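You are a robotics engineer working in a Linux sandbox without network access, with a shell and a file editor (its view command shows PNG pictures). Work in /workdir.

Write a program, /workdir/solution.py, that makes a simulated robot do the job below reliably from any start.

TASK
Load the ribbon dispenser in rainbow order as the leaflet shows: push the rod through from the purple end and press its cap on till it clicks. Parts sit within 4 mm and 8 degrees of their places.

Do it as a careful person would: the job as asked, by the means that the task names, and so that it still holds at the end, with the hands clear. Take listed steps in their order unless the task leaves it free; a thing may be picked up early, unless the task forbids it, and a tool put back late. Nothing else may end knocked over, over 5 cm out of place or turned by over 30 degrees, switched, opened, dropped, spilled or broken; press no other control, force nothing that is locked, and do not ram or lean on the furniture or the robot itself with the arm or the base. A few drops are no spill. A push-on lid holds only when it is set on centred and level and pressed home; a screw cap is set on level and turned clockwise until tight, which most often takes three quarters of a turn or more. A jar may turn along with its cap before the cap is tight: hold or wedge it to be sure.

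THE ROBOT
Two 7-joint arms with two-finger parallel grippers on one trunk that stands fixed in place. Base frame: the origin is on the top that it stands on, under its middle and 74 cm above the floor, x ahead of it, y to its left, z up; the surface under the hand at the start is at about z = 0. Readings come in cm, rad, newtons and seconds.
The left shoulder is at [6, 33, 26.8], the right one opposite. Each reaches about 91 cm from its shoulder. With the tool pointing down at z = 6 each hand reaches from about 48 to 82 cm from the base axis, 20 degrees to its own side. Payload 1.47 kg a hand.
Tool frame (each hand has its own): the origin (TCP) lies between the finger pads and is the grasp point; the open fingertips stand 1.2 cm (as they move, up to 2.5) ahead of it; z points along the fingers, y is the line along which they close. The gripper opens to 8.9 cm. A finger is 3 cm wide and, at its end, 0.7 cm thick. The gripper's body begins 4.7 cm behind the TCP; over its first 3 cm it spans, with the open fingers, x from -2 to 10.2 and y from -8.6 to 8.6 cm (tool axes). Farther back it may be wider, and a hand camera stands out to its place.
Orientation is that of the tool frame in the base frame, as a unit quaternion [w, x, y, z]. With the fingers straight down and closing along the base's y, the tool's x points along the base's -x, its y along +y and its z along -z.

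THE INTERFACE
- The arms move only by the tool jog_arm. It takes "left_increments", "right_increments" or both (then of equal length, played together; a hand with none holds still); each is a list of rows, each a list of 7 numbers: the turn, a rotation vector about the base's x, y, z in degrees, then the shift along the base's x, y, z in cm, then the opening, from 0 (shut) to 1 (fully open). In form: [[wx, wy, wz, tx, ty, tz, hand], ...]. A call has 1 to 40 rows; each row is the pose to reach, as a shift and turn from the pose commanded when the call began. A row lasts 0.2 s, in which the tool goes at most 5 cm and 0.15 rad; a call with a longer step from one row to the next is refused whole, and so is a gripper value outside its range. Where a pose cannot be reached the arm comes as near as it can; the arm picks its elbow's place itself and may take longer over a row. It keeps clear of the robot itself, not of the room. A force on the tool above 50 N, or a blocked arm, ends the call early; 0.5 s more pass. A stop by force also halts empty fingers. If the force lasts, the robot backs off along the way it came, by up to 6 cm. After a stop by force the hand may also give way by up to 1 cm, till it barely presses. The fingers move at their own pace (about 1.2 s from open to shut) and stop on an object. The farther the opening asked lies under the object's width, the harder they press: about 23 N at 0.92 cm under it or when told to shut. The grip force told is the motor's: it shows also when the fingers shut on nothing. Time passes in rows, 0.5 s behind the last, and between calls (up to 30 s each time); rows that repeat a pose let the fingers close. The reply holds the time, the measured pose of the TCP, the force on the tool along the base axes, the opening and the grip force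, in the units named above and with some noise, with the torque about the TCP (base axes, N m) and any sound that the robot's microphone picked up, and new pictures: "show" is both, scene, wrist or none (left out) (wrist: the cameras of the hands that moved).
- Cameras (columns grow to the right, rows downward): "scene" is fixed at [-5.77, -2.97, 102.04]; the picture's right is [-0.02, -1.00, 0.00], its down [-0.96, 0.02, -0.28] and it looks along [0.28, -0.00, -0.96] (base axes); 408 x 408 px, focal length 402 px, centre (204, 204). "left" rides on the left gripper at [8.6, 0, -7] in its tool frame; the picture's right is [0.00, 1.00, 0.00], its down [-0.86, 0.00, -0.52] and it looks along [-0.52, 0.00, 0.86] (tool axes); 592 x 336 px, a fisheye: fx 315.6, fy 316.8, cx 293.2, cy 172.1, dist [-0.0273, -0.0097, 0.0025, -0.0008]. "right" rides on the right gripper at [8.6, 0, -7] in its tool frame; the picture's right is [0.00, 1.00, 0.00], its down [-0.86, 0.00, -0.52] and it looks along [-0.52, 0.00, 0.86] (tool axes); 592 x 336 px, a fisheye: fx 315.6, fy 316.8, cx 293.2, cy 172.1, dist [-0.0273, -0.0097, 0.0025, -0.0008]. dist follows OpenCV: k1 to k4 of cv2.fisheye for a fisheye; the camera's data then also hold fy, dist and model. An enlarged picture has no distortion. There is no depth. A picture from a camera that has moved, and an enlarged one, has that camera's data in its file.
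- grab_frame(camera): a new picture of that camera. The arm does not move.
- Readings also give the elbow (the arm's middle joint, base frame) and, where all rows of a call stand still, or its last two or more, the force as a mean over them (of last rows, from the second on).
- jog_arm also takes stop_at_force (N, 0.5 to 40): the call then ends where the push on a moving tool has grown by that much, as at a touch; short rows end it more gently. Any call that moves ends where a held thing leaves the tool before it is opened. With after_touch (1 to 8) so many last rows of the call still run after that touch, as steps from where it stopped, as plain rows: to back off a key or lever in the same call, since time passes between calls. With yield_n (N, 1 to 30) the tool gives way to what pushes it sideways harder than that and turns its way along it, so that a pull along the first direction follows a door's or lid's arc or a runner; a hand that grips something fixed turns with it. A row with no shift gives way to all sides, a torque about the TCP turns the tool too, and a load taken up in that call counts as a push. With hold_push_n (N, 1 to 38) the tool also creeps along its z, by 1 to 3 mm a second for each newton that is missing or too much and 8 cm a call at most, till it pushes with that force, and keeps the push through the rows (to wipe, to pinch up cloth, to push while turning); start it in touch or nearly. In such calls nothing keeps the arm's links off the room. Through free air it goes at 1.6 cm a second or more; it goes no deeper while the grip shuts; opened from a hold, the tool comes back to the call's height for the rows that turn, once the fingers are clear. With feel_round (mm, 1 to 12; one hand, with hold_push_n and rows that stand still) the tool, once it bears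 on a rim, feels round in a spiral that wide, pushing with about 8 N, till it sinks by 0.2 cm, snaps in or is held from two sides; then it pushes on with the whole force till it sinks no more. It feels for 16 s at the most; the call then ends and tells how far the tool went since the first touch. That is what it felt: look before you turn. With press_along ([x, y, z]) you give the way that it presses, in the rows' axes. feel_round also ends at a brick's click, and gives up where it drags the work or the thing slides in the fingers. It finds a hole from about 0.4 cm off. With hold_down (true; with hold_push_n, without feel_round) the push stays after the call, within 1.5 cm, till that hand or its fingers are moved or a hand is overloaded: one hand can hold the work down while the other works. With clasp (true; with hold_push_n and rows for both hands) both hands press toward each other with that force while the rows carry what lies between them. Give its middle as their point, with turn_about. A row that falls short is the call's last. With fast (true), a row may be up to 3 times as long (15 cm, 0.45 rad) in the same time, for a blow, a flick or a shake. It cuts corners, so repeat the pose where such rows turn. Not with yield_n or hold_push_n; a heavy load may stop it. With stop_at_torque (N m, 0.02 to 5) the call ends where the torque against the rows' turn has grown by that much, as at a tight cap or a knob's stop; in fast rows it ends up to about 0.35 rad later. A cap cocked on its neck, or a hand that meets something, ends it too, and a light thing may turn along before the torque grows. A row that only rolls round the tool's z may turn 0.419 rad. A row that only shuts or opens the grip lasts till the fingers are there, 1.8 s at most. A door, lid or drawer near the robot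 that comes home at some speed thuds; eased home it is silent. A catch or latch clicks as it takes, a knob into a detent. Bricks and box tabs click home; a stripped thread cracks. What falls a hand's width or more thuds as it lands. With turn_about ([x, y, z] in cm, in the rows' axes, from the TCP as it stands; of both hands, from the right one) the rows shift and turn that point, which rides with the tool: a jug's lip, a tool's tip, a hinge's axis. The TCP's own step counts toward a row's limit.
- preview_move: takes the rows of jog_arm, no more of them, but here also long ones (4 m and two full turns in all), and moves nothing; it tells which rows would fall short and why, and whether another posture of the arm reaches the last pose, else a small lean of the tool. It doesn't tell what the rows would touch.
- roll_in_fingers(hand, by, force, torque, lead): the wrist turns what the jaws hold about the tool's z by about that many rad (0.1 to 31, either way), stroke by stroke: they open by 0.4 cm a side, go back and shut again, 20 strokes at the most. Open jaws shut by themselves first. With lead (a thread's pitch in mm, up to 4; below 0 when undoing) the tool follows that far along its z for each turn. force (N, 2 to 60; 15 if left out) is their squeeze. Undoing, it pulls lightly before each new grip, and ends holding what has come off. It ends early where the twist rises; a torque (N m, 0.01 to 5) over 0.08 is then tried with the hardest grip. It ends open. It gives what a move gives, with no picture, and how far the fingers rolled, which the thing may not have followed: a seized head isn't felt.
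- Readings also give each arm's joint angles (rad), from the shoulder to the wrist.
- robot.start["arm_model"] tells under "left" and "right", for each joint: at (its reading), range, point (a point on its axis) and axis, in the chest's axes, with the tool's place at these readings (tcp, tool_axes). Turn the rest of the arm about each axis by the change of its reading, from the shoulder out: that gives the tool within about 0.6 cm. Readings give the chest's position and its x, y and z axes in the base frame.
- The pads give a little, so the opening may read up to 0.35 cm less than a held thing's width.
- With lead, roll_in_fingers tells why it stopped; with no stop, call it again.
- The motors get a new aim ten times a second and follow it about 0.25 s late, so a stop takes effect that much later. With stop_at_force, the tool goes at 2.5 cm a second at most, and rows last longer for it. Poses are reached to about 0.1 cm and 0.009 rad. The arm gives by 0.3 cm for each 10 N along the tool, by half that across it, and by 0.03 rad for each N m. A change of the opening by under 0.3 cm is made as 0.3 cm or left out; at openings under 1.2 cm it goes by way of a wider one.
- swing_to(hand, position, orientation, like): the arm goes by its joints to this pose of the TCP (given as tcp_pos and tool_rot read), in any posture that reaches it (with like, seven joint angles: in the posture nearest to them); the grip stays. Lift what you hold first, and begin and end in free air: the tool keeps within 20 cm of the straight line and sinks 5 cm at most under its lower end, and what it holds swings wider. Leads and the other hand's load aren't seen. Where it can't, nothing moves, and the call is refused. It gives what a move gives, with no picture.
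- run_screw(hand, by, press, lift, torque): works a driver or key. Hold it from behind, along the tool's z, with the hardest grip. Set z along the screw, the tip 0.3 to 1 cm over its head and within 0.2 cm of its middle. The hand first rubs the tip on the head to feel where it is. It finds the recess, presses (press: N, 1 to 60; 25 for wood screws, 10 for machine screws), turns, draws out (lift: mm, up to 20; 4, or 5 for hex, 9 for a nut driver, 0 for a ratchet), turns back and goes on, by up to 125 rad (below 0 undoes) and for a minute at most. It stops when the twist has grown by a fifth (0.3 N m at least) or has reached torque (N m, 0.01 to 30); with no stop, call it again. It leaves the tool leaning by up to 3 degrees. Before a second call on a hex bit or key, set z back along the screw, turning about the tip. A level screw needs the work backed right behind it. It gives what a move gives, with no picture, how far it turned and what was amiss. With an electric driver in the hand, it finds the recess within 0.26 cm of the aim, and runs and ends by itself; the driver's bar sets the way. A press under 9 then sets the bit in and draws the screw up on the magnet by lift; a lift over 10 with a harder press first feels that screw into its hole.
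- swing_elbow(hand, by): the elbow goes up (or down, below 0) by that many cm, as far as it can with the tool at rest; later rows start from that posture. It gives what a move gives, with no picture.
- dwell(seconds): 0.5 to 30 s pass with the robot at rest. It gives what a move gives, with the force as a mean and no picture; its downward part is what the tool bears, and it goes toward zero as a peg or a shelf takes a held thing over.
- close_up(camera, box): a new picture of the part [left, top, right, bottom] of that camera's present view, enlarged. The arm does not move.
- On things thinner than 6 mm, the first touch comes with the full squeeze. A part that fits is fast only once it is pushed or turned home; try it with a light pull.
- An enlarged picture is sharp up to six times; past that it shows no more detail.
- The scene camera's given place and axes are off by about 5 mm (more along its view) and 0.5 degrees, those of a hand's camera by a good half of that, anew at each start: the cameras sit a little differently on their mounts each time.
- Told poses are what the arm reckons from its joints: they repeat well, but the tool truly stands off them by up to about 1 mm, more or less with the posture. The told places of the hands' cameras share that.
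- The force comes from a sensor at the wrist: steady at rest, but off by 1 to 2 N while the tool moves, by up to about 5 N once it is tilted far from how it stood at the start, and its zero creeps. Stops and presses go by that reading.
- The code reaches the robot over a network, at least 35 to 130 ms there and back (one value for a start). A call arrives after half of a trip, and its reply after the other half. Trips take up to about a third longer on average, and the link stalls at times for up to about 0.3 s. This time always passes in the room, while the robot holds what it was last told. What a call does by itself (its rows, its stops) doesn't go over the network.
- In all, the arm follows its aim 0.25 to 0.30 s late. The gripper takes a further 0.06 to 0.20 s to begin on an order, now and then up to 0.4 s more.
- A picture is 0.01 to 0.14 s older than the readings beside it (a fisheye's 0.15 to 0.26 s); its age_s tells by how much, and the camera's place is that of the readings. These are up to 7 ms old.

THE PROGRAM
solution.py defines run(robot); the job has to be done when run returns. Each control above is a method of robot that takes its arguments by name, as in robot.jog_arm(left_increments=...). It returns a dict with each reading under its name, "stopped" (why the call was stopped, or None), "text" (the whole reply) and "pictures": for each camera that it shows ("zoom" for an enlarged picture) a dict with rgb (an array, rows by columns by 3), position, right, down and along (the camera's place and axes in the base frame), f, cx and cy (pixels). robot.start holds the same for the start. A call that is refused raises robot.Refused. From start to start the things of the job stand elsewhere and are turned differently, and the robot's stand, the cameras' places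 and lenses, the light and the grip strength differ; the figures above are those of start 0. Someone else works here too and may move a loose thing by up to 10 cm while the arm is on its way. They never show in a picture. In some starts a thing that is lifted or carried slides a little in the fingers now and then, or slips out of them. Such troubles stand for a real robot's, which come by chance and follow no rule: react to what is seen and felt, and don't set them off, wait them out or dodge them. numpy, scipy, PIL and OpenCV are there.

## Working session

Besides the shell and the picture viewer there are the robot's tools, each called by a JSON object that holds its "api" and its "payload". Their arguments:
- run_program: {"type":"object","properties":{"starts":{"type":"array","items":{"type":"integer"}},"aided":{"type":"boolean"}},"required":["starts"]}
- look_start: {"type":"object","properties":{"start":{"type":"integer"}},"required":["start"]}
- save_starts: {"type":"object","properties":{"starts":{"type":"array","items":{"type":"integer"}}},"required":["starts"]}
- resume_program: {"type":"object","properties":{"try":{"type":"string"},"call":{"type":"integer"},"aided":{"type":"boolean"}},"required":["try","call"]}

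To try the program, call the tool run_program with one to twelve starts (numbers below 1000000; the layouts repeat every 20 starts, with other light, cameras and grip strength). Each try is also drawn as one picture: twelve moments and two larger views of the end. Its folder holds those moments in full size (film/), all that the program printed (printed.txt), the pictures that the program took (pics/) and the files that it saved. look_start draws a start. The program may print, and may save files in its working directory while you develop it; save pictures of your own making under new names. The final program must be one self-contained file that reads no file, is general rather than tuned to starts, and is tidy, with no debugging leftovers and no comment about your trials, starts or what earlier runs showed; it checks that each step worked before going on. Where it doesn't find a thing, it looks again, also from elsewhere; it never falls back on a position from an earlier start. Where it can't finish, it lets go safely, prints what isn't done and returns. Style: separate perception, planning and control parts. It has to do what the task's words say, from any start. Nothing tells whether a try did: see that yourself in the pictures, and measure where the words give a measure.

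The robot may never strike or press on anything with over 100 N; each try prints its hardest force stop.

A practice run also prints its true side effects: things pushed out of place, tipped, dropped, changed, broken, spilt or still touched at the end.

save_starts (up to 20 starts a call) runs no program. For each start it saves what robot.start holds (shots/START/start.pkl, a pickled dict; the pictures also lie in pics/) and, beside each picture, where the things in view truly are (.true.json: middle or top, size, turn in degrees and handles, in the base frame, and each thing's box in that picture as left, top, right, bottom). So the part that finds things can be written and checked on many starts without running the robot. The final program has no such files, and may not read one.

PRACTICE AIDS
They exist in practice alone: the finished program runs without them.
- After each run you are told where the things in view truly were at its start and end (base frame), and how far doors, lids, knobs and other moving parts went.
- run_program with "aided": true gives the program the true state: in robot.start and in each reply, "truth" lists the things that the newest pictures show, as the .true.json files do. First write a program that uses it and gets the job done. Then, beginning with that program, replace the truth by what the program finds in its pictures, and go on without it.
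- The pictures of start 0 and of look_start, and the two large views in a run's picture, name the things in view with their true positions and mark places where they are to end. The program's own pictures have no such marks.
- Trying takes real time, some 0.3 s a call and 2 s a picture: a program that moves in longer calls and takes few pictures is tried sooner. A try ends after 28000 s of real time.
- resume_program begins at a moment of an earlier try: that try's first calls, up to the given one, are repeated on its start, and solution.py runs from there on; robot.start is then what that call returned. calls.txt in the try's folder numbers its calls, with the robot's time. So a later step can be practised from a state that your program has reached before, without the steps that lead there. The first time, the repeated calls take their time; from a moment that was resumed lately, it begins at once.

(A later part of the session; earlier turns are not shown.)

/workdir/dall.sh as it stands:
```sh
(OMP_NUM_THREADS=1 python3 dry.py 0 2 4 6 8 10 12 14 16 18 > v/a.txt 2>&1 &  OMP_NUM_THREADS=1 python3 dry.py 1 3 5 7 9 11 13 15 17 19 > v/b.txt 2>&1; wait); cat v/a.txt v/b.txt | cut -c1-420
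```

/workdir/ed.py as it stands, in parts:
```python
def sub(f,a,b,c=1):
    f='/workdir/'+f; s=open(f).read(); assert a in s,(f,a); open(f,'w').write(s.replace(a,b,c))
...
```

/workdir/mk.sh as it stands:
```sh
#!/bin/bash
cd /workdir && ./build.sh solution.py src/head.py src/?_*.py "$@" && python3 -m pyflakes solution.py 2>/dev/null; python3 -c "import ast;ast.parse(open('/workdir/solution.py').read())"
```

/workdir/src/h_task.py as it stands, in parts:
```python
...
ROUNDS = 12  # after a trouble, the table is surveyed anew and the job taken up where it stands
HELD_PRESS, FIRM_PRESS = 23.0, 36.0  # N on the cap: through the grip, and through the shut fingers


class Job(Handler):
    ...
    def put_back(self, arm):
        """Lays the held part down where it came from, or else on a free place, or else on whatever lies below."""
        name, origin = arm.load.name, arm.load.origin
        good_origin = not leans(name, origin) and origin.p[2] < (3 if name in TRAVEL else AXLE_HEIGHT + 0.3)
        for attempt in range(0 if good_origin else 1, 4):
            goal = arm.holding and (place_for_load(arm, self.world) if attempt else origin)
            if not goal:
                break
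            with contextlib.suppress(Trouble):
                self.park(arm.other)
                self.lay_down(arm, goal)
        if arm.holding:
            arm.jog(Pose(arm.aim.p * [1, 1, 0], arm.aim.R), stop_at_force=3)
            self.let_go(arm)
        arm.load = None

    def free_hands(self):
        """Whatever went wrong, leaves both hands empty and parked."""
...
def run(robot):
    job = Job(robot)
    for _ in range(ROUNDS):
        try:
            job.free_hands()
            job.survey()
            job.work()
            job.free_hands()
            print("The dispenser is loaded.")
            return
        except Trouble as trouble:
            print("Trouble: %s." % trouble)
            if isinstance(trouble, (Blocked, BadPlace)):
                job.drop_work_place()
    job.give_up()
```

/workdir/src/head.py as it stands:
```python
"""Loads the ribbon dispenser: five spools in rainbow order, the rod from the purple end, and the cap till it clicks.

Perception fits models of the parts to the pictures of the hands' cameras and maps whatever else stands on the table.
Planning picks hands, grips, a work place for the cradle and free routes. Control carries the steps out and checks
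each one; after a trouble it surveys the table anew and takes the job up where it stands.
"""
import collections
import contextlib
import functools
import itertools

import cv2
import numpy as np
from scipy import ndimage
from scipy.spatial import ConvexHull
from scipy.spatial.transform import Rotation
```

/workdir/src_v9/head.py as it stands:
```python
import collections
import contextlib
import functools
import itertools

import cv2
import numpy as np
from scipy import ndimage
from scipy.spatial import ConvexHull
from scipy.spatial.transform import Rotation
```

```bash
cd /workdir && python3 - <<'EOF'
from ed import *
sub('src/h_task.py', """HELD_PRESS, FIRM_PRESS = 23.0, 36.0  # N on the cap: through the grip, and through the shut fingers
""", """HELD_PRESS, FIRM_PRESS = 23.0, 36.0  # N on the cap: through the grip, and through the shut fingers
FAILURES = (Trouble, ValueError, IndexError, cv2.error)  # a picture that shows too little may also upset a fit
""")
sub('src/h_task.py', """        with contextlib.suppress(Trouble):
            self.free_hands()
        undone""", """        with contextlib.suppress(*FAILURES):
            self.free_hands()
        undone""")
sub('src/h_task.py', """        except Trouble as trouble:
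            print("Trouble: %s." % trouble)""", """        except FAILURES as trouble:
            print("Trouble: %s." % trouble)""")
EOF
./mk.sh; cat dry.py; awk '{ if (length($0) > 120) c++ } END {print c " lines over 120"}' solution.py; awk '{ if (length($0) > m) m = length($0) } END {print m}' solution.py; (nohup bash dall.sh > v/dall.txt 2>&1 &) ; sleep 570; cat v/a.txt v/b.txt | cut -c1-300
```

```text
"""Runs the whole job on an ideal robot, from a saved survey; tells the troubles, detours and the true clearance from the leaflets."""
exec(open('dev.py').read())
import os
def first_survey(k):
    for d in sorted(glob.glob('runs/0[2-9]*_start*'),reverse=True):
        if int(d.split('start')[-1])%20==k and glob.glob(d+'/survey03?.pkl'): return d
def leaflets(k):
    out={}
    for f in glob.glob('shots/%d/pics/*.true.json'%k):
        for t in json.load(open(f))['things']:
            if t['name']=='leaflet': out[t['centre'][1]<-30]=Pose.level([*t['centre'][:2],0],np.radians(t['yaw']+90))
    return list(out.values())
class Ideal:
    class Refused(Exception): pass
    def __init__(s,k):
        s.start=FakeRobot(k).start; s.r=dict(s.start); s.K={h:Kinematics(s.start,h) for h in ('left','right')}; s.job=None; s.leaf=leaflets(k); s.least=(99,''); s.n=0; s.width=None
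    def put(s,h,P,q):
        s.r[h+'_tcp_pos']=P.p; s.r[h+'_tool_rot']=np.roll(Rotation.from_matrix(P.R).as_quat(),1); s.r[h+'_joint angles']=q
        arm=getattr(s.job.rig,h); pts=np.concatenate([p(sh.points) for sh,p in arm.bodies()])
        for leaf in s.leaf:
            L=leaf.inverse(P(pts)); d=np.maximum.reduce([np.abs(L[:,1])-21,(L[:,2]-(L[:,0]+9.65)*1.73)/2,L[:,2]-26.5,L[:,0]-9.65]).min()
            if d<s.least[0]: s.least=(d,'%s %s %s'%(s.stage,h,P))
    def swing_to(s,hand,position,orientation,like):
        s.n+=1; K=s.K[hand]
        for q in np.linspace(np.array(s.r[hand+'_joint angles']),like,25): s.put(hand,K.chain(q)[0],q)
        s.put(hand,Pose(position,Rotation.from_quat(np.roll(orientation,-1)).as_matrix()),np.array(like))
        return dict(s.r,stopped=None)
    def jog_arm(s,**a):
        s.n+=1
        for h in ('left','right'):
            if h+'_increments' in a:
                arm=getattr(s.job.rig,h); P0=arm.pose; q=arm.joints
                for row in a[h+'_increments']:
                    P=Pose(P0.p+row[3:6],turn(np.radians(row[:3]))@P0.R); q2=s.K[h].reach(P,q)[0]; q=q if q2 is None else q2; s.put(h,P,q)
                gap=row[6]*8.9; w=arm.load.width if arm.load else s.width if s.width and s.width[0]==h else None
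                s.r[h+'_finger_gap']=max(gap,w if arm.load else w[1]) if w else gap
        return dict(s.r,stopped=None,heard='snap' if len([k for k in a if 'incr' in k])==2 else None)
LOG=[]
class Dry(Job):
    def survey(s):
        s.rig.robot.stage='survey'; s.pictures(SURVEY_PLACES); s.world=s.first; s.pictures(SURVEY_PLACES)
        if SEARCH: s.pictures(SEARCH_PLACES)
    def snap(s,*a): return None
    def look_at(s,arm,name,*a): return s.world.poses[name]
    def look_at_load(s,*a): return 1
    def grasp(s,name,arm,grip):
        s.rig.robot.stage=name; s.rig.robot.width=(arm.hand,grip.width); super().grasp(name,arm,grip); s.rig.robot.width=None
        LOG.append(name[:3]+arm.hand[0].upper()+('' if (s.rig.robot.r and arm.pose.R[2,2]<-0.99) else '/%.0f'%np.degrees(np.arccos(-arm.pose.R[2,2]))))
Camera.picture=lambda s:None; Camera.calibrate=lambda s:None
in_rainbow_order=lambda *a:True
_r=plan_route
def plan_route(arm,goal,*a):
    r=_r(arm,goal,*a)
    if r is None: LOG.append('[NOROUTE %s %s -> %s]'%(arm.hand,arm.aim,goal))
    elif len(r)>1: LOG.append('+')
    return r
SEARCH=bool(os.environ.get('SEARCH'))
def dry(k,change=None):
    global LOG; LOG=[]; t=time.time()
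    d=first_survey(k); rig,w,V=survey_case(d[5:],0)
    if os.environ.get('RESURVEY'): w=World(); w.survey(V)
    w.clutter=np.minimum(w.clutter,27.5)
    if change: change(w)
    robot=Ideal(k); robot.stage='start'; job=robot.job=Dry(robot); job.first=w
    try: job.free_hands(); job.survey(); job.work(); job.free_hands(); res='ok'
    except Trouble as e: res='TROUBLE %s'%e
    print(k,res,'%.0fs calls %d'%(time.time()-t,robot.n),' '.join(LOG),'| cradle',w.poses['cradle'],'| leaflet %.1f %s'%robot.least,flush=True)
if __name__=='__main__':
    for k in sys.argv[1:]: dry(int(k))
19 lines over 120
128
0 ok 124s calls 216 craR redR bluR oraR greR yelR rodL capR | cradle [42.00 6.00 0.00] heading 105.0 slope 0.0 | leaflet 5.0 green right [46.42 -12.50 13.25] heading 8.7 slope 0.1
2 ok 72s calls 215 [NOROUTE left [37.75 46.15 33.69] heading 180.0 slope 0.0 -> [44.00 34.00 32.00] heading 90.0 slope 0.0] redL bluL oraL greL yelL rodR rodR capL | cradle [34.20 16.50 0.05] heading -93.7 slope -0.0 | leaflet 4.3 orange left [45.95 26.70 5.50] heading 87.9 slope -0.7
4 ok 105s calls 218 craL redL bluR oraL greR yelR rodR capL | cradle [42.00 22.00 0.00] heading -75.0 slope 0.0 | leaflet 2.3 rod right [48.87 -3.65 5.98] heading -75.0 slope 0.0
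6 ok 137s calls 248 craL redL bluL oraL greL yelR rodR rodL capL/10 capR | cradle [30.00 -22.00 0.00] heading 90.0 slope 0.0 | leaflet 3.7 green right [46.61 -16.09 20.90] heading 12.0 slope 0.1
8 ok 54s calls 201 redR bluR oraL greL yelR rodR capL | cradle [33.27 7.14 -0.11] heading -89.5 slope -0.1 | leaflet 3.5 yellow right [45.26 -11.07 5.48] heading -88.0 slope 0.9
1 ok 414s calls 253 craR redL bluL oraL greL yelL + rodR + rodL + + capR capR + | cradle [32.00 -20.00 0.00] heading 135.0 slope 0.0 | leaflet 1.9 rod right [29.86 -1.92 12.48] heading 1.7 slope -6.4
3 ok 110s calls 219 craR redL bluL oraL greL + yelR rodL capR | cradle [38.00 -20.00 0.00] heading 75.0 slope 0.0 | leaflet 4.7 rod left [44.87 5.65 5.98] heading 75.0 slope 0.0
```

```bash
cd /workdir && while pgrep -f dry.py >/dev/null; do sleep 5; done; cat v/a.txt v/b.txt | cut -c1-300
```

```text
Still running in the background as job /tmp/bash_jobs.1000/594d1535bcde (pid 10412).
```

```bash
cd /workdir && cat v/a.txt v/b.txt | cut -c1-330
```

```text
0 ok 124s calls 216 craR redR bluR oraR greR yelR rodL capR | cradle [42.00 6.00 0.00] heading 105.0 slope 0.0 | leaflet 5.0 green right [46.42 -12.50 13.25] heading 8.7 slope 0.1
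2 ok 72s calls 215 [NOROUTE left [37.75 46.15 33.69] heading 180.0 slope 0.0 -> [44.00 34.00 32.00] heading 90.0 slope 0.0] redL bluL oraL greL yelL rodR rodR capL | cradle [34.20 16.50 0.05] heading -93.7 slope -0.0 | leaflet 4.3 orange left [45.95 26.70 5.50] heading 87.9 slope -0.7
4 ok 105s calls 218 craL redL bluR oraL greR yelR rodR capL | cradle [42.00 22.00 0.00] heading -75.0 slope 0.0 | leaflet 2.3 rod right [48.87 -3.65 5.98] heading -75.0 slope 0.0
6 ok 137s calls 248 craL redL bluL oraL greL yelR rodR rodL capL/10 capR | cradle [30.00 -22.00 0.00] heading 90.0 slope 0.0 | leaflet 3.7 green right [46.61 -16.09 20.90] heading 12.0 slope 0.1
8 ok 54s calls 201 redR bluR oraL greL yelR rodR capL | cradle [33.27 7.14 -0.11] heading -89.5 slope -0.1 | leaflet 3.5 yellow right [45.26 -11.07 5.48] heading -88.0 slope 0.9
10 ok 109s calls 235 craL redR bluR oraL greR yelR rodR capR capL | cradle [34.00 20.00 0.00] heading -135.0 slope 0.0 | leaflet 5.5 cap left [42.63 28.63 5.98] heading 45.0 slope 0.0
12 ok 106s calls 235 craL redL bluR oraL greR yelR rodR capR/15 capL | cradle [42.00 22.00 0.00] heading -90.0 slope 0.0 | leaflet 2.4 blue right [49.55 5.76 18.44] heading -90.0 slope -0.0
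14 ok 103s calls 220 craR redR bluR oraL greL yelR rodL + capR | cradle [30.00 -26.00 0.00] heading 90.0 slope 0.0 | leaflet 4.7 red right [40.35 -4.57 5.35] heading 91.3 slope -0.5
16 ok 97s calls 228 craR redR bluL [NOROUTE left [41.41 5.80 12.50] heading 108.5 slope -1.6 -> [42.00 -28.00 13.00] heading 105.0 slope 0.0] + + oraR greL [NOROUTE left [39.79 11.03 12.50] heading 108.5 slope -0.5 -> [42.00 -28.00 13.00] heading 105.0 slope 0.0] + yelR + rodL capR | cradle [42.00 -28.00 0.00] heading 105.0 slop
18 ok 119s calls 244 craL redR bluR oraR greR yelR rodR rodR capL capL | cradle [30.00 22.00 0.00] heading -90.0 slope 0.0 | leaflet 4.9 cradle left [41.47 15.24 4.28] heading -172.3 slope -0.1
1 ok 414s calls 253 craR redL bluL oraL greL yelL + rodR + rodL + + capR capR + | cradle [32.00 -20.00 0.00] heading 135.0 slope 0.0 | leaflet 1.9 rod right [29.86 -1.92 12.48] heading 1.7 slope -6.4
3 ok 110s calls 219 craR redL bluL oraL greL + yelR rodL capR | cradle [38.00 -20.00 0.00] heading 75.0 slope 0.0 | leaflet 4.7 rod left [44.87 5.65 5.98] heading 75.0 slope 0.0
5 ok 110s calls 231 craL redL bluL oraL greL yelR rodR rodL capR | cradle [34.00 -8.00 0.00] heading 90.0 slope 0.0 | leaflet 3.4 yellow right [47.10 -3.71 5.55] heading 92.4 slope -1.0
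7 ok 104s calls 215 craR redL bluL oraL greL yelL rodL + capR | cradle [30.00 -22.00 0.00] heading 90.0 slope 0.0 | leaflet 5.1 orange left [44.15 23.51 5.35] heading 76.2 slope -0.4
9 ok 91s calls 231 craR redL bluL oraL greL yelL rodL capL/25 capR | cradle [30.00 -12.00 0.00] heading 75.0 slope 0.0 | leaflet 3.3 rod left [36.87 13.65 5.98] heading 75.0 slope 0.0
11 ok 99s calls 219 craR redR bluL oraL greL yelR rodL + capR | cradle [32.00 -18.00 0.00] heading 90.0 slope 0.0 | leaflet 4.4 orange left [45.84 13.67 5.54] heading 88.6 slope -0.3
13 ok 272s calls 219 craR redL bluL oraL greL yelR rodL + capR | cradle [32.00 -21.00 0.00] heading 135.0 slope 0.0 | leaflet 2.8 rod right [41.08 -20.84 13.25] heading -24.4 slope 0.0
15 ok 206s calls 220 craR redL bluL oraL greL yelR rodL + capR + | cradle [32.00 -21.00 0.00] heading 135.0 slope 0.0 | leaflet 3.1 cap right [40.63 -29.63 5.98] heading -45.0 slope 0.0
17 ok 60s calls 216 craL redL bluL oraL greL yelR rodL capR | cradle [32.00 -6.00 0.00] heading 90.0 slope 0.0 | leaflet 4.5 yellow right [44.86 -3.27 5.39] heading 96.5 slope 0.5
19 ok 69s calls 225 craL/15 + redR bluR oraL greR yelR rodL capR | cradle [28.00 -26.00 0.00] heading 90.0 slope 0.0 | leaflet 5.0 yellow right [44.38 -16.82 5.46] heading 104.8 slope -0.3
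```

```bash
cd /workdir && grep '^16' v/a.txt | cut -c300-; cat t_debug.py; cat pr.sh; cp -r src src_v10; ./mk.sh t_debug.py
```

```text
-28.00 0.00] heading 105.0 slope 0.0 | leaflet 3.9 yellow right [44.34 -3.31 5.46] heading 107.4 slope -1.0
import time, os, pickle
STAY=True
np.set_printoptions(precision=2,suppress=True,linewidth=200)
_T={'truth':[], 'n':0, 'calls':0, 'zoom':0}
def _true(name):
    key={'cradle':'dispenser cradle','rod':'wooden rod','cap':'purple end cap'}.get(name,name+' ribbon spool')
    for t in _T['truth'] or []:
        if t['name']==key: return t
def _cmp(name,shape,pose):
    t=_true(name)
    if not t: return ''
    mid={'cradle':[0,0,2.9],'rod':[7.95,0,0]}.get(name,[0,0,0]); d=(pose(mid)-t['centre'])@pose.upright.R
    a=np.degrees(pose.yaw)-t['yaw']-(90 if name in RAINBOW else 180 if name=='cap' else 0)
    return ' err %s %.1f'%(d,(a+90)%180-90 if name in RAINBOW else (a+180)%360-180)
class _Spy:
    def __init__(s,robot):
        s._r=robot
        if 'left' not in robot.start.get('pictures',{}) or 'right' not in robot.start['pictures']:
            s.start=dict(robot.start); s.start['pictures']={h:robot.grab_frame(camera=h)['pictures'][h] for h in ('left','right')}; _T['calls']+=2
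    def __getattr__(s,k):
        v=getattr(s._r,k)
        if not callable(v) or k=='Refused': return v
        def call(**a):
            r=v(**a); _T['calls']+=1; _T['zoom']+=k=='close_up'
            if k=='grab_frame': _T['pic']=r['pictures'][a['camera']]
            if r.get('truth'): _T['truth']=r['truth']
            extra={x:r[x] for x in r if 'sound' in x.lower() or 'hear' in x.lower()}
            if k in('jog_arm','swing_to'):
                h='left' if ('left_increments' in a or a.get('hand')=='left') else 'right'
                if 'left_increments' in a and 'right_increments' in a: print('   #%d both'%_T['calls'],*['%s f%s'%(np.array(r[x+'_tcp_pos']),np.array(r[x+'_force'])) for x in ('left','right')],extra or '',r['stopped'] or '')
                elif r['stopped'] or extra or 'stop_at_force' in a or 'hold_push_n' in a:
                    print('   #%d t%.0f %s %s p%s f%s gap %.2f %s %s'%(_T['calls'],r['time'],k,h,np.array(r[h+'_tcp_pos']),np.array(r[h+'_force']),r[h+'_finger_gap'],(r['stopped'] or '')[:80],extra or ''))
            return r
        return call
def _overlay(view,shape,pose,others,name):
    im=np.ascontiguousarray(np.clip(view.rgb*min(3,170/np.percentile(view.rgb,90)),0,255).astype(np.uint8))
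    e=Edges(view,shape,pose,others,2,False)
    for p,w in zip(view.project(pose(e.points)),e.weight): cv2.circle(im,tuple(np.round(p).astype(int).tolist()),1,(0,255,255) if w>0.3 else (255,0,0),-1)
    cv2.imwrite('fit%03d_%s.jpg'%(_T['n'],name),im[...,::-1]); _T['n']+=1
_fit=fit
def _measure(self,name,shape,guesses,views,freedom,slack,others,_m=Handler.measure):
    global fit
    def spy(*a):
        pose=a[1]; p,s=_fit(*a); print('  fit%03d #%d %s %s moved %s sup %s%s%s'%(_T['n'],_T['calls'],name,p,pose.inverse(p.p),s,_cmp(name,shape,p),' end %d %.2f'%end_contrast(views[0],p) if name=='cap' else ''))
        pickle.dump(dict(name=name,seated=self.world.seated,pose=(pose.p,pose.R),fit=(p.p,p.R),freedom=freedom,slack=slack,truth=_T['truth'],
            loose={n:(q.p,q.R) for n,q in self.world.poses.items()},loads=[(x.load.name,(x.pose*x.load.pose).p,(x.pose*x.load.pose).R) for x in self.rig.arms if x.load],
            views=[dict(call=v.call,zoom=v.zoom,error=v.mount.error,balance=v.mount.balance,hands=v.hs) for v in views]),open('fit%03d.pkl'%_T['n'],'wb'))
        for v in views: _overlay(v,shape,p,others,name)
        return p,s
    fit=spy
    try: return _m(self,name,shape,guesses,views,freedom,slack,others)
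    finally: fit=_fit
Handler.measure=_measure
def _close_up(self,points,_c=Camera.close_up):
    v=_c(self,points); v.call=_T['calls']; v.zoom=_T['zoom']-1; v.hs=[(round(a.gap,1),a.pose.p,a.pose.R) for a in self.arm.rig.arms]; return v
Camera.close_up=_close_up
def _trace(cls,n,after=None):
    f=getattr(cls,n)
    def g(self,*a,**k):
        print('#%d cpu%.0f %s %s'%(_T['calls'],time.process_time(),n,' '.join(x if isinstance(x,str) else x.hand if isinstance(x,Arm) else '%s c%.1f -> %s'%(x.arm.hand,x.grip.cost,x.goal) if isinstance(x,Transfer) else '' for x in a)))
        r=f(self,*a,**k)
        if after: after(self)
        return r
    setattr(cls,n,g)
def _show(self):
    print('  seated',self.world.seated,'cal',[a.camera.calibrated for a in self.rig.arms])
    for n,p in self.world.poses.items(): print('  ',n,p)
def _survey(self,views,_s=World.survey):
    print('#%d cpu%.0f survey %d'%(_T['calls'],time.process_time(),len(views))); _s(self,views)
    print('  seated',self.seated,'missing',self.missing)
    for n,p in self.poses.items(): print('  ',n,p)
    pickle.dump(dict(poses={n:(q.p,q.R) for n,q in self.poses.items()},seated=self.seated,clutter=self.clutter.astype(np.float32),ceiling=self.ceiling.astype(np.float32),
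        views=[dict(pic=v.pic,error=v.mount.error,balance=v.mount.balance,hands=v.hs) for v in views]),open('survey%03d.pkl'%_T['calls'],'wb'))
World.survey=_survey
def _picture(self,_c=Camera.picture):
    v=_c(self); v.pic=_T['pic']; v.hs=[(round(a.gap,1),a.pose.p,a.pose.R) for a in self.arm.rig.arms]; return v
Camera.picture=_picture
for _n in ('approach','lay_down','let_go'): _trace(Handler,_n)
def _likeness(name,shape,pose,views,*a,_l=likeness):
    r=_l(name,shape,pose,views,*a)
    if _T.get('order'): print('  like',name,r)
    return r
likeness=_likeness
def _order(views,cradle,_o=in_rainbow_order):
    _T['order']=True
    try: return _o(views,cradle)
    finally: _T['order']=False
in_rainbow_order=_order
def _open(tool,_o=more_in_the_open):
    print('#%d OPEN'%_T['calls'],tool); return _o(tool)
more_in_the_open=_open
for _n in ('place_cradle','load_spool','insert_rod','press_cap','put_back','draw_out'):
    if hasattr(Job,_n): _trace(Job,_n)
class _Stop(BaseException): pass
def _work(self,_w=Job.work):
    try: _w(self)
    except Trouble as e:
        _T.setdefault('tr',[]).append(str(e))
        if len(_T['tr'])>2 and len(set(_T['tr'][-3:]))==1 and 'dropped' not in str(e): print('Trouble',e); raise _Stop('same trouble')
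        raise
Job.work=_work
def _sv(self,_w=Handler.survey):
    try: _w(self)
    except Trouble as e:
        _T['nf']=_T.get('nf',0)+1
        if _T['nf']>1: print('Trouble',e); raise _Stop('not found')
        raise
Handler.survey=_sv
_run=run
def run(robot):
    import builtins
    RESUMED=STAY and robot.start['time']>1
    log=open('log.txt','w'); real=builtins.print
    def both(*a,**k):
        real(*a,file=log,flush=True)
        if not str(a[0]).startswith((' ','#')): real('#%d'%_T['calls'],*a)
    globals()['print']=both
    if RESUMED:
        Job.place_cradle=lambda self: None
    try: _run(_Spy(robot))
    except _Stop as e: real('STOP',e)
#!/bin/bash
# usage: pr.sh run_start [grep -v pattern]
grep -v "^   [a-z]* \[" /workdir/runs/$1*/log.txt | sed -e 's/stopped in row \([0-9]*\) ([a-z]* hand): the force on the tool changed.*/STOP\1/' -e 's/heading/h/; s/slope/s/; s/jog_arm //' | cut -c1-180
```

{"api": "run_program", "payload": {"starts": [212,213,214,215,216,217,218,219,201,233,235,236]}}

```text
start 212: the program ran to its end; ended at 1130 s after 547 calls; force stops 0; side effects: none; picture: runs/043_start212/film.png
truly, at the start (base frame, cm): dispenser cradle middle [34.4, 22.2, 2.9], turned 174.0 degrees; red ribbon spool middle [32.7, -10.8, 4.2], turned 0.0 degrees; orange ribbon spool middle [32.7, 4.8, 4.2], turned 0.0 degrees; yellow ribbon spool middle [32.8, -16.0, 4.2], turned 0.0 degrees; green ribbon spool middle [32.7, -0.4, 4.2], turned 0.0 degrees; blue ribbon spool middle [32.7, -5.6, 4.2], turned 0.0 degrees; wooden rod middle [22.8, -6.3, 2.0], turned 84.0 degrees; purple end cap middle [12.6, -5.0, 1.2], turned 115.0 degrees; spool rest middle [32.7, -5.6, 1.8], turned -90.0 degrees; leaflet middle [59.3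, -9.5, 13.3], turned -80.0 degrees; rod rest middle [22.7, -6.7, 1.1], turned -96.0 degrees
truly, at the end (base frame, cm): dispenser cradle middle [32.4, 20.3, 2.9], turned -135.0 degrees; red ribbon spool middle [36.0, 23.9, 4.2], turned 135.0 degrees; orange ribbon spool middle [34.3, 22.2, 4.2], turned -41.0 degrees; yellow ribbon spool middle [32.4, 20.3, 4.2], turned 134.0 degrees; green ribbon spool middle [30.5, 18.4, 4.2], turned 136.0 degrees; blue ribbon spool middle [28.8, 16.7, 4.2], turned 135.0 degrees; wooden rod middle [31.9, 19.8, 4.1], turned 135.0 degrees; purple end cap middle [38.4, 26.3, 4.1], turned 135.0 degrees; letter a block middle [43.5, -48.8, 1.4], turned -87.0 degrees; letter o block middle [43.9, -54.0, 1.4], turned -94.0 degrees; thumb nut middle [29.0, -48.5, 0.6], turned 0.0 degrees; letter k block middle [43.5, -59.2, 1.4], turned -90.0 degrees; leaflet middle [59.3, -9.5, 13.3], turned -80.0 degrees; leaflet middle [60.9, -67.0, 13.3], turned -90.0 degrees; stamp mount middle [33.5, -67.0, 2.0], turned -90.0 degrees
#45 Trouble: the left hand was stopped (left hand): the held thing left the tool; the commanded pose is now the measured one.
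#77 Trouble: the cradle is not as expected.
#273 Trouble: the rod has slid in the fingers.
#307 Trouble: no hand can take the red.
#357 Trouble: the orange is not as expected.
#383 Trouble: no hand can take the red.
#547 The dispenser is loaded.

start 213: the program did not end by itself; ended at 47 s after 32 calls; force stops 0; side effects: none; picture: runs/043_start213/film.png
truly, at the start (base frame, cm): dispenser cradle middle [33.8, -18.8, 2.9], turned -22.0 degrees; red ribbon spool middle [34.4, 0.2, 4.2], turned 17.0 degrees; orange ribbon spool middle [29.8, 15.2, 4.2], turned 17.0 degrees; yellow ribbon spool middle [35.9, -4.7, 4.2], turned 17.0 degrees; green ribbon spool middle [31.4, 10.2, 4.2], turned 17.0 degrees; blue ribbon spool middle [32.9, 5.2, 4.2], turned 17.0 degrees; wooden rod middle [18.0, 1.4, 2.0], turned 82.0 degrees; purple end cap middle [18.7, 18.0, 1.2], turned 80.0 degrees; leaflet middle [55.9, -0.7, 13.3], turned -96.0 degrees; spool rest middle [32.9, 5.2, 1.8], turned -73.0 degrees; letter a block middle [38.5, -38.8, 1.4], turned -87.0 degrees; letter o block middle [38.9, -44.0, 1.4], turned -94.0 degrees; thumb nut middle [24.0, -38.5, 0.6], turned 0.0 degrees; letter k block middle [38.5, -49.2, 1.4], turned -90.0 degrees; rod rest middle [17.9, 1.1, 1.1], turned -98.0 degrees; leaflet middle [55.9, -57.0, 13.3], turned -90.0 degrees
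truly, at the end (base frame, cm): dispenser cradle middle [33.8, -18.8, 2.9], turned -22.0 degrees; red ribbon spool middle [34.4, 0.2, 4.2], turned 17.0 degrees; orange ribbon spool middle [29.8, 15.2, 4.2], turned 17.0 degrees; yellow ribbon spool middle [35.9, -4.7, 4.2], turned 17.0 degrees; green ribbon spool middle [31.4, 10.2, 4.2], turned 17.0 degrees; blue ribbon spool middle [32.9, 5.2, 4.2], turned 17.0 degrees; wooden rod middle [18.0, 1.4, 2.0], turned 82.0 degrees; purple end cap middle [18.7, 18.0, 1.2], turned 80.0 degrees; letter a block middle [38.5, -38.8, 1.4], turned -87.0 degrees; letter o block middle [38.9, -44.0, 1.4], turned -94.0 degrees; leaflet middle [55.9, -57.0, 13.3], turned -90.0 degrees; letter k block middle [38.5, -49.2, 1.4], turned -90.0 degrees; thumb nut middle [24.0, -38.5, 0.6], turned 0.0 degrees; stamp mount middle [28.5, -57.0, 2.0], turned -90.0 degrees; leaflet middle [55.9, -0.7, 13.3], turned -96.0 degrees; spool rest middle [32.9, 5.2, 1.8], turned -73.0 degrees

start 214: the program ran to its end; ended at 484 s after 281 calls; force stops 0; side effects: none; picture: runs/043_start214/film.png
truly, at the start (base frame, cm): dispenser cradle middle [27.3, -5.6, 2.9], turned -96.0 degrees; red ribbon spool middle [40.4, -5.4, 4.2], turned 0.0 degrees; orange ribbon spool middle [40.3, 10.2, 4.2], turned 0.0 degrees; yellow ribbon spool middle [40.4, -10.6, 4.2], turned 0.0 degrees; green ribbon spool middle [40.3, 5.0, 4.2], turned 0.0 degrees; blue ribbon spool middle [40.3, -0.2, 4.2], turned 0.0 degrees; wooden rod middle [15.1, -5.6, 2.0], turned 108.0 degrees; purple end cap middle [25.1, 8.3, 1.2], turned 111.0 degrees; leaflet middle [57.6, -4.2, 13.3], turned -90.0 degrees; spool rest middle [40.3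, -0.2, 1.8], turned -90.0 degrees; letter a block middle [38.5, -43.8, 1.4], turned -87.0 degrees; letter o block middle [38.9, -49.0, 1.4], turned -94.0 degrees; thumb nut middle [24.0, -43.5, 0.6], turned 0.0 degrees; rod rest middle [15.2, -5.9, 1.1], turned -72.0 degrees
truly, at the end (base frame, cm): dispenser cradle middle [30.0, -24.2, 2.9], turned 90.0 degrees; red ribbon spool middle [29.9, -29.3, 4.2], turned 0.0 degrees; orange ribbon spool middle [29.9, -26.8, 4.2], turned -1.0 degrees; yellow ribbon spool middle [30.0, -24.2, 4.2], turned 178.0 degrees; green ribbon spool middle [30.0, -21.6, 4.2], turned 179.0 degrees; blue ribbon spool middle [30.0, -19.0, 4.2], turned -2.0 degrees; wooden rod middle [29.9, -23.4, 4.1], turned -49.0 degrees; purple end cap middle [29.9, -32.7, 4.1], turned -178.0 degrees; letter a block middle [38.5, -43.8, 1.4], turned -87.0 degrees; letter o block middle [38.9, -49.0, 1.4], turned -94.0 degrees; letter k block middle [38.5, -54.2, 1.4], turned -90.0 degrees; leaflet middle [55.9, -62.0, 13.3], turned -90.0 degrees; thumb nut middle [24.0, -43.5, 0.6], turned 0.0 degrees; stamp mount middle [28.5, -62.0, 2.0], turned -90.0 degrees; leaflet middle [57.6, -4.2, 13.3], turned -90.0 degrees
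#281 The dispenser is loaded.

start 215: the program ran to its end; ended at 573 s after 319 calls; force stops 0; side effects: none; picture: runs/043_start215/film.png
truly, at the start (base frame, cm): dispenser cradle middle [34.8, -18.9, 2.9], turned 91.0 degrees; red ribbon spool middle [37.8, 1.0, 4.2], turned 5.0 degrees; orange ribbon spool middle [36.4, 16.5, 4.2], turned 5.0 degrees; yellow ribbon spool middle [38.2, -4.2, 4.2], turned 5.0 degrees; green ribbon spool middle [36.9, 11.3, 4.2], turned 5.0 degrees; blue ribbon spool middle [37.3, 6.2, 4.2], turned 5.0 degrees; wooden rod middle [23.2, 6.7, 2.0], turned 128.0 degrees; purple end cap middle [32.5, 25.1, 1.2], turned 60.0 degrees; leaflet middle [55.2, 2.0, 13.3], turned -88.0 degrees; spool rest middle [37.3, 6.2, 1.8], turned -85.0 degrees; letter a block middle [38.5, -38.8, 1.4], turned -87.0 degrees; rod rest middle [23.4, 6.5, 1.1], turned -52.0 degrees; letter o block middle [38.9, -44.0, 1.4], turned -94.0 degrees; thumb nut middle [24.0, -38.5, 0.6], turned 0.0 degrees; letter k block middle [38.5, -49.2, 1.4], turned -90.0 degrees; leaflet middle [55.9, -57.0, 13.3], turned -90.0 degrees
truly, at the end (base frame, cm): dispenser cradle middle [27.9, -24.8, 2.9], turned 90.0 degrees; red ribbon spool middle [27.9, -29.9, 4.2], turned -4.0 degrees; orange ribbon spool middle [27.9, -27.4, 4.2], turned 5.0 degrees; yellow ribbon spool middle [27.9, -24.9, 4.2], turned 0.0 degrees; green ribbon spool middle [27.8, -22.3, 4.2], turned -1.0 degrees; blue ribbon spool middle [27.8, -19.7, 4.2], turned -18.0 degrees; wooden rod middle [27.8, -24.0, 4.1], turned 0.0 degrees; purple end cap middle [27.9, -33.3, 4.1], turned 0.0 degrees; letter a block middle [38.5, -38.8, 1.4], turned -87.0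 degrees; letter o block middle [38.9, -44.0, 1.4], turned -94.0 degrees; leaflet middle [55.9, -57.0, 13.3], turned -90.0 degrees; letter k block middle [38.5, -49.2, 1.4], turned -90.0 degrees; thumb nut middle [24.0, -38.5, 0.6], turned 0.0 degrees; stamp mount middle [28.5, -57.0, 2.0], turned -90.0 degrees; leaflet middle [55.2, 2.0, 13.3], turned -88.0 degrees; spool rest middle [37.3, 6.1, 1.8], turned -85.0 degrees
#43 Trouble: the right hand was stopped in row 6 (right hand): the held thing left the tool; the commanded pose is now the measured one.
#319 The dispenser is loaded.

start 216: the program ran to its end; ended at 513 s after 290 calls; force stops 0; side effects: none; picture: runs/043_start216/film.png
truly, at the start (base frame, cm): dispenser cradle middle [12.9, -9.5, 2.9], turned -69.0 degrees; red ribbon spool middle [42.6, 1.7, 4.2], turned 17.0 degrees; orange ribbon spool middle [37.9, 16.6, 4.2], turned 17.0 degrees; yellow ribbon spool middle [44.1, -3.3, 4.2], turned 17.0 degrees; green ribbon spool middle [39.5, 11.6, 4.2], turned 17.0 degrees; blue ribbon spool middle [41.0, 6.6, 4.2], turned 17.0 degrees; wooden rod middle [30.6, -20.2, 2.0], turned 94.0 degrees; purple end cap middle [27.6, -4.9, 1.2], turned 121.0 degrees; rod rest middle [30.6, -20.6, 1.1], turned -86.0 degrees; leaflet middle [60.9, -11.5, 13.3], turned -89.0 degrees; spool rest middle [41.0, 6.6, 1.8], turned -73.0 degrees; letter a block middle [43.5, -48.8, 1.4], turned -87.0 degrees; thumb nut middle [29.0, -48.5, 0.6], turned 0.0 degrees; letter o block middle [43.9, -54.0, 1.4], turned -94.0 degrees
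truly, at the end (base frame, cm): dispenser cradle middle [42.1, -28.2, 2.9], turned 105.0 degrees; red ribbon spool middle [43.4, -33.2, 4.2], turned 3.0 degrees; orange ribbon spool middle [42.8, -30.8, 4.2], turned 17.0 degrees; yellow ribbon spool middle [42.1, -28.3, 4.2], turned 15.0 degrees; green ribbon spool middle [41.5, -25.7, 4.2], turned 15.0 degrees; blue ribbon spool middle [40.8, -23.3, 4.2], turned 16.0 degrees; wooden rod middle [41.9, -27.6, 4.1], turned 15.0 degrees; purple end cap middle [44.3, -36.6, 4.1], turned 14.0 degrees; letter a block middle [43.5, -48.8, 1.4], turned -87.0 degrees; letter o block middle [43.9, -54.0, 1.4], turned -94.0 degrees; thumb nut middle [29.0, -48.5, 0.6], turned 0.0 degrees; letter k block middle [43.5, -59.2, 1.4], turned -90.0 degrees; rod rest middle [30.6, -20.6, 1.1], turned -86.0 degrees; leaflet middle [60.9, -11.5, 13.3], turned -89.0 degrees; leaflet middle [60.9, -67.0, 13.3], turned -90.0 degrees; spool rest middle [41.0, 6.6, 1.8], turned -73.0 degrees
#290 The dispenser is loaded.

start 217: the program ran to its end; ended at 629 s after 335 calls; force stops 0; side effects: none; picture: runs/043_start217/film.png
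truly, at the start (base frame, cm): dispenser cradle middle [27.6, 11.2, 2.9], turned -175.0 degrees; red ribbon spool middle [44.0, 2.0, 4.2], turned 8.0 degrees; orange ribbon spool middle [41.8, 17.4, 4.2], turned 8.0 degrees; yellow ribbon spool middle [44.8, -3.2, 4.2], turned 8.0 degrees; green ribbon spool middle [42.5, 12.3, 4.2], turned 8.0 degrees; blue ribbon spool middle [43.3, 7.1, 4.2], turned 8.0 degrees; wooden rod middle [19.2, -6.4, 2.0], turned 70.0 degrees; purple end cap middle [15.0, 14.0, 1.2], turned 127.0 degrees; leaflet middle [61.6, 2.7, 13.3], turned -86.0 degrees; spool rest middle [43.3, 7.1, 1.8], turned -82.0 degrees; rod rest middle [19.1, -6.8, 1.1], turned -110.0 degrees
truly, at the end (base frame, cm): dispenser cradle middle [32.0, -6.4, 2.9], turned 90.0 degrees; red ribbon spool middle [32.0, -11.6, 4.2], turned -2.0 degrees; orange ribbon spool middle [32.0, -9.0, 4.2], turned -1.0 degrees; yellow ribbon spool middle [32.0, -6.4, 4.2], turned 180.0 degrees; green ribbon spool middle [32.0, -3.8, 4.2], turned -3.0 degrees; blue ribbon spool middle [32.1, -1.3, 4.2], turned 0.0 degrees; wooden rod middle [32.0, -5.6, 4.1], turned 100.0 degrees; purple end cap middle [31.9, -14.9, 4.1], turned 1.0 degrees; letter a block middle [43.5, -38.8, 1.4], turned -87.0 degrees; letter o block middle [43.9, -44.0, 1.4], turned -94.0 degrees; letter k block middle [43.5, -49.2, 1.4], turned -90.0 degrees; leaflet middle [60.9, -57.0, 13.3], turned -90.0 degrees; thumb nut middle [29.0, -38.5, 0.6], turned 0.0 degrees; stamp mount middle [33.5, -57.0, 2.0], turned -90.0 degrees; spool rest middle [43.3, 7.1, 1.8], turned -82.0 degrees; metal frame middle [23.7, -57.0, 1.4], turned -90.0 degrees
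#238 Trouble: the cap is not as expected.
#335 The dispenser is loaded.

start 218: the program ran to its end; ended at 626 s after 350 calls; force stops 0; side effects: none; picture: runs/043_start218/film.png
truly, at the start (base frame, cm): dispenser cradle middle [41.5, 15.1, 2.9], turned -172.0 degrees; red ribbon spool middle [34.8, -16.1, 4.2], turned -29.0 degrees; orange ribbon spool middle [42.4, -2.4, 4.2], turned -29.0 degrees; yellow ribbon spool middle [32.3, -20.6, 4.2], turned -29.0 degrees; green ribbon spool middle [39.8, -7.0, 4.2], turned -29.0 degrees; blue ribbon spool middle [37.3, -11.5, 4.2], turned -29.0 degrees; wooden rod middle [20.3, -17.0, 2.0], turned 58.0 degrees; purple end cap middle [21.0, 0.4, 1.2], turned 109.0 degrees; spool rest middle [37.3, -11.5, 1.8], turned -119.0 degrees; leaflet middle [63.3, -2.9, 13.3], turned -90.0 degrees; rod rest middle [20.1, -17.3, 1.1], turned -122.0 degrees; letter a block middle [43.5, -48.8, 1.4], turned -87.0 degrees; thumb nut middle [29.0, -48.5, 0.6], turned 0.0 degrees; letter o block middle [43.9, -54.0, 1.4], turned -94.0 degrees
truly, at the end (base frame, cm): dispenser cradle middle [29.9, 22.2, 2.9], turned -90.0 degrees; red ribbon spool middle [30.0, 27.3, 4.2], turned 0.0 degrees; orange ribbon spool middle [30.0, 24.8, 4.2], turned -179.0 degrees; yellow ribbon spool middle [29.9, 22.2, 4.2], turned 0.0 degrees; green ribbon spool middle [29.9, 19.7, 4.2], turned 0.0 degrees; blue ribbon spool middle [29.9, 17.1, 4.2], turned -178.0 degrees; wooden rod middle [29.9, 21.5, 4.1], turned 0.0 degrees; purple end cap middle [30.0, 30.8, 4.1], turned 1.0 degrees; letter a block middle [43.5, -48.8, 1.4], turned -87.0 degrees; letter o block middle [43.9, -54.0, 1.4], turned -94.0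 degrees; thumb nut middle [29.0, -48.5, 0.6], turned 0.0 degrees; letter k block middle [43.5, -59.2, 1.4], turned -90.0 degrees; leaflet middle [60.9, -67.0, 13.3], turned -90.0 degrees; spool rest middle [37.4, -11.6, 1.8], turned -119.0 degrees; stamp mount middle [33.5, -67.0, 2.0], turned -90.0 degrees; rod rest middle [20.1, -17.3, 1.1], turned -122.0 degrees
#38 Trouble: the cradle is not as expected.
#350 The dispenser is loaded.

start 219: the program ran to its end; ended at 565 s after 314 calls; force stops 0; side effects: none; picture: runs/043_start219/film.png
truly, at the start (base frame, cm): dispenser cradle middle [13.0, 8.7, 2.9], turned 3.0 degrees; red ribbon spool middle [43.1, -11.9, 4.2], turned 15.0 degrees; orange ribbon spool middle [39.2, 3.2, 4.2], turned 15.0 degrees; yellow ribbon spool middle [44.4, -16.9, 4.2], turned 15.0 degrees; green ribbon spool middle [40.5, -1.8, 4.2], turned 15.0 degrees; blue ribbon spool middle [41.8, -6.9, 4.2], turned 15.0 degrees; wooden rod middle [27.5, -3.0, 2.0], turned 83.0 degrees; purple end cap middle [22.8, 20.0, 1.2], turned 113.0 degrees; leaflet middle [61.3, 10.3, 13.3], turned -89.0 degrees; spool rest middle [41.8, -6.9, 1.8], turned -75.0 degrees; rod rest middle [27.5, -3.4, 1.1], turned -97.0 degrees; letter a block middle [43.5, -38.8, 1.4], turned -87.0 degrees; thumb nut middle [29.0, -38.5, 0.6], turned 0.0 degrees
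truly, at the end (base frame, cm): dispenser cradle middle [28.0, -26.4, 2.9], turned 90.0 degrees; red ribbon spool middle [27.9, -31.5, 4.2], turned 0.0 degrees; orange ribbon spool middle [28.0, -29.0, 4.2], turned 0.0 degrees; yellow ribbon spool middle [28.0, -26.5, 4.2], turned 0.0 degrees; green ribbon spool middle [28.0, -23.8, 4.2], turned 0.0 degrees; blue ribbon spool middle [28.0, -21.3, 4.2], turned 0.0 degrees; wooden rod middle [28.0, -25.6, 4.1], turned -180.0 degrees; purple end cap middle [27.9, -34.9, 4.1], turned -180.0 degrees; letter a block middle [43.5, -38.8, 1.4], turned -87.0 degrees; letter o block middle [43.9, -44.0, 1.4], turned -94.0 degrees; letter k block middle [43.5, -49.2, 1.4], turned -90.0 degrees; leaflet middle [60.9, -57.0, 13.3], turned -90.0 degrees; thumb nut middle [29.0, -38.5, 0.6], turned 0.0 degrees; leaflet middle [61.3, 10.3, 13.3], turned -89.0 degrees; stamp mount middle [33.5, -57.0, 2.0], turned -90.0 degrees; metal frame middle [23.7, -57.0, 1.4], turned -90.0 degrees
#36 Trouble: the cradle is not as expected.
#314 The dispenser is loaded.

start 201: the program ran to its end; ended at 910 s after 462 calls; force stops 0; side effects: none; picture: runs/043_start201/film.png
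truly, at the start (base frame, cm): dispenser cradle middle [34.5, -12.4, 2.9], turned -1.0 degrees; red ribbon spool middle [27.8, 12.2, 4.2], turned 1.0 degrees; orange ribbon spool middle [27.6, 27.8, 4.2], turned 1.0 degrees; yellow ribbon spool middle [27.8, 7.0, 4.2], turned 1.0 degrees; green ribbon spool middle [27.7, 22.6, 4.2], turned 1.0 degrees; blue ribbon spool middle [27.7, 17.4, 4.2], turned 1.0 degrees; wooden rod middle [13.3, 4.7, 2.0], turned 66.0 degrees; purple end cap middle [20.9, 17.4, 1.2], turned 97.0 degrees; leaflet middle [48.4, 20.4, 13.3], turned -99.0 degrees; spool rest middle [27.7, 17.4, 1.8], turned -89.0 degrees; rod rest middle [13.2, 4.4, 1.1], turned -114.0 degrees; letter a block middle [38.5, -33.8, 1.4], turned -87.0 degrees
truly, at the end (base frame, cm): dispenser cradle middle [28.3, -24.3, 2.9], turned 127.0 degrees; red ribbon spool middle [31.4, -28.5, 4.2], turned 37.0 degrees; orange ribbon spool middle [29.9, -26.5, 4.2], turned 37.0 degrees; yellow ribbon spool middle [28.3, -24.4, 4.2], turned 37.0 degrees; green ribbon spool middle [26.8, -22.4, 4.2], turned 37.0 degrees; blue ribbon spool middle [25.2, -20.3, 4.2], turned 37.0 degrees; wooden rod middle [27.9, -23.8, 4.1], turned -144.0 degrees; purple end cap middle [33.5, -31.2, 4.1], turned -143.0 degrees; leaflet middle [48.4, 20.4, 13.3], turned -99.0 degrees; leaflet middle [55.9, -52.0, 13.3], turned -90.0 degrees; letter o block middle [38.9, -39.0, 1.4], turned -94.0 degrees; letter a block middle [38.5, -33.8, 1.4], turned -87.0 degrees; letter k block middle [38.5, -44.2, 1.4], turned -90.0 degrees; stamp mount middle [28.5, -52.0, 2.0], turned -90.0 degrees; thumb nut middle [24.0, -33.5, 0.6], turned 0.0 degrees; spool rest middle [27.7, 17.4, 1.8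], turned -90.0 degrees
#238 Trouble: the rod is not as expected.
#290 Trouble: the left hand has no free way.
#462 The dispenser is loaded.

start 233: the program ran to its end; ended at 543 s after 299 calls; force stops 0; side effects: none; picture: runs/043_start233/film.png
truly, at the start (base frame, cm): dispenser cradle middle [33.8, -18.8, 2.9], turned -22.0 degrees; red ribbon spool middle [34.4, 0.2, 4.2], turned 17.0 degrees; orange ribbon spool middle [29.8, 15.2, 4.2], turned 17.0 degrees; yellow ribbon spool middle [35.9, -4.7, 4.2], turned 17.0 degrees; green ribbon spool middle [31.4, 10.2, 4.2], turned 17.0 degrees; blue ribbon spool middle [32.9, 5.2, 4.2], turned 17.0 degrees; wooden rod middle [18.0, 1.4, 2.0], turned 82.0 degrees; purple end cap middle [18.7, 18.0, 1.2], turned 80.0 degrees; letter a block middle [38.5, -38.8, 1.4], turned -87.0 degrees; leaflet middle [55.9, -0.7, 13.3], turned -96.0 degrees; letter o block middle [38.9, -44.0, 1.4], turned -94.0 degrees; thumb nut middle [24.0, -38.5, 0.6], turned 0.0 degrees; spool rest middle [32.9, 5.2, 1.8], turned -73.0 degrees; letter k block middle [38.5, -49.2, 1.4], turned -90.0 degrees; rod rest middle [17.9, 1.1, 1.1], turned -98.0 degrees; leaflet middle [55.9, -57.0, 13.3], turned -90.0 degrees
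truly, at the end (base frame, cm): dispenser cradle middle [32.4, -21.2, 2.9], turned 135.0 degrees; red ribbon spool middle [36.0, -24.8, 4.2], turned 45.0 degrees; orange ribbon spool middle [34.3, -23.0, 4.2], turned 45.0 degrees; yellow ribbon spool middle [32.5, -21.2, 4.2], turned 45.0 degrees; green ribbon spool middle [30.6, -19.3, 4.2], turned 45.0 degrees; blue ribbon spool middle [28.8, -17.5, 4.2], turned 44.0 degrees; wooden rod middle [31.9, -20.6, 4.1], turned -135.0 degrees; purple end cap middle [38.5, -27.2, 4.1], turned -135.0 degrees; letter a block middle [38.5, -38.8, 1.4], turned -87.0 degrees; letter o block middle [38.9, -44.0, 1.4], turned -94.0 degrees; leaflet middle [55.9, -57.0, 13.3], turned -90.0 degrees; letter k block middle [38.5, -49.2, 1.4], turned -90.0 degrees; thumb nut middle [24.0, -38.5, 0.6], turned 0.0 degrees; stamp mount middle [28.5, -57.0, 2.0], turned -90.0 degrees; leaflet middle [55.9, -0.7, 13.3], turned -96.0 degrees; spool rest middle [32.9, 5.2, 1.8], turned -73.0 degrees
#299 The dispenser is loaded.

start 235: the program ran to its end; ended at 649 s after 334 calls; force stops 0; side effects: none; picture: runs/043_start235/film.png
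truly, at the start (base frame, cm): dispenser cradle middle [34.8, -18.9, 2.9], turned 91.0 degrees; red ribbon spool middle [37.8, 1.0, 4.2], turned 5.0 degrees; orange ribbon spool middle [36.4, 16.5, 4.2], turned 5.0 degrees; yellow ribbon spool middle [38.2, -4.2, 4.2], turned 5.0 degrees; green ribbon spool middle [36.9, 11.3, 4.2], turned 5.0 degrees; blue ribbon spool middle [37.3, 6.2, 4.2], turned 5.0 degrees; wooden rod middle [23.2, 6.7, 2.0], turned 128.0 degrees; purple end cap middle [32.5, 25.1, 1.2], turned 60.0 degrees; leaflet middle [55.2, 2.0, 13.3], turned -88.0 degrees; spool rest middle [37.3, 6.2, 1.8], turned -85.0 degrees; letter a block middle [38.5, -38.8, 1.4], turned -87.0 degrees; letter o block middle [38.9, -44.0, 1.4], turned -94.0 degrees; rod rest middle [23.4, 6.5, 1.1], turned -52.0 degrees; thumb nut middle [24.0, -38.5, 0.6], turned 0.0 degrees; letter k block middle [38.5, -49.2, 1.4], turned -90.0 degrees; leaflet middle [55.9, -57.0, 13.3], turned -90.0 degrees
truly, at the end (base frame, cm): dispenser cradle middle [32.2, -21.1, 2.9], turned 136.0 degrees; red ribbon spool middle [35.9, -24.7, 4.2], turned 46.0 degrees; orange ribbon spool middle [34.1, -22.9, 4.2], turned 49.0 degrees; yellow ribbon spool middle [32.2, -21.1, 4.2], turned -149.0 degrees; green ribbon spool middle [30.4, -19.3, 4.2], turned 46.0 degrees; blue ribbon spool middle [28.6, -17.5, 4.2], turned -132.0 degrees; wooden rod middle [31.7, -20.6, 4.1], turned -135.0 degrees; purple end cap middle [38.3, -27.1, 4.1], turned -134.0 degrees; letter a block middle [38.5, -38.8, 1.4], turned -87.0 degrees; letter o block middle [38.9, -44.0, 1.4], turned -94.0 degrees; leaflet middle [55.9, -57.0, 13.3], turned -90.0 degrees; letter k block middle [38.5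, -49.2, 1.4], turned -90.0 degrees; thumb nut middle [24.0, -38.5, 0.6], turned 0.0 degrees; stamp mount middle [28.5, -57.0, 2.0], turned -90.0 degrees; leaflet middle [55.2, 2.0, 13.3], turned -88.0 degrees; spool rest middle [37.3, 6.2, 1.8], turned -85.0 degrees
#204 Trouble: the rod has slid in the fingers.
#334 The dispenser is loaded.

start 236: the program ran to its end; ended at 595 s after 323 calls; force stops 0; side effects: none; picture: runs/043_start236/film.png
truly, at the start (base frame, cm): dispenser cradle middle [12.9, -9.5, 2.9], turned -69.0 degrees; red ribbon spool middle [42.6, 1.7, 4.2], turned 17.0 degrees; orange ribbon spool middle [37.9, 16.6, 4.2], turned 17.0 degrees; yellow ribbon spool middle [44.1, -3.3, 4.2], turned 17.0 degrees; green ribbon spool middle [39.5, 11.6, 4.2], turned 17.0 degrees; blue ribbon spool middle [41.0, 6.6, 4.2], turned 17.0 degrees; wooden rod middle [30.6, -20.2, 2.0], turned 94.0 degrees; purple end cap middle [27.6, -4.9, 1.2], turned 121.0 degrees; rod rest middle [30.6, -20.6, 1.1], turned -86.0 degrees; spool rest middle [41.0, 6.6, 1.8], turned -73.0 degrees; leaflet middle [60.9, -11.5, 13.3], turned -89.0 degrees; letter a block middle [43.5, -48.8, 1.4], turned -87.0 degrees; thumb nut middle [29.0, -48.5, 0.6], turned 0.0 degrees; letter o block middle [43.9, -54.0, 1.4], turned -94.0 degrees; letter k block middle [43.5, -59.2, 1.4], turned -90.0 degrees
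truly, at the end (base frame, cm): dispenser cradle middle [42.2, -28.5, 2.9], turned 105.0 degrees; red ribbon spool middle [43.5, -33.4, 4.2], turned 15.0 degrees; orange ribbon spool middle [42.9, -31.0, 4.2], turned 15.0 degrees; yellow ribbon spool middle [42.2, -28.5, 4.2], turned 16.0 degrees; green ribbon spool middle [41.5, -26.0, 4.2], turned 13.0 degrees; blue ribbon spool middle [40.8, -23.5, 4.2], turned 13.0 degrees; wooden rod middle [42.0, -27.8, 4.1], turned -8.0 degrees; purple end cap middle [44.4, -36.7, 4.1], turned -161.0 degrees; letter a block middle [43.5, -48.8, 1.4], turned -87.0 degrees; letter o block middle [43.9, -54.0, 1.4], turned -94.0 degrees; thumb nut middle [29.0, -48.5, 0.6], turned 0.0 degrees; letter k block middle [43.5, -59.2, 1.4], turned -90.0 degrees; rod rest middle [30.6, -20.6, 1.1], turned -86.0 degrees; leaflet middle [60.9, -11.5, 13.3], turned -89.0 degrees; leaflet middle [60.9, -67.0, 13.3], turned -90.0 degrees; spool rest middle [40.8, 6.6, 1.8], turned -73.0 degrees
#250 Trouble: the cap is not as expected.
#323 The dispenser is loaded.
```

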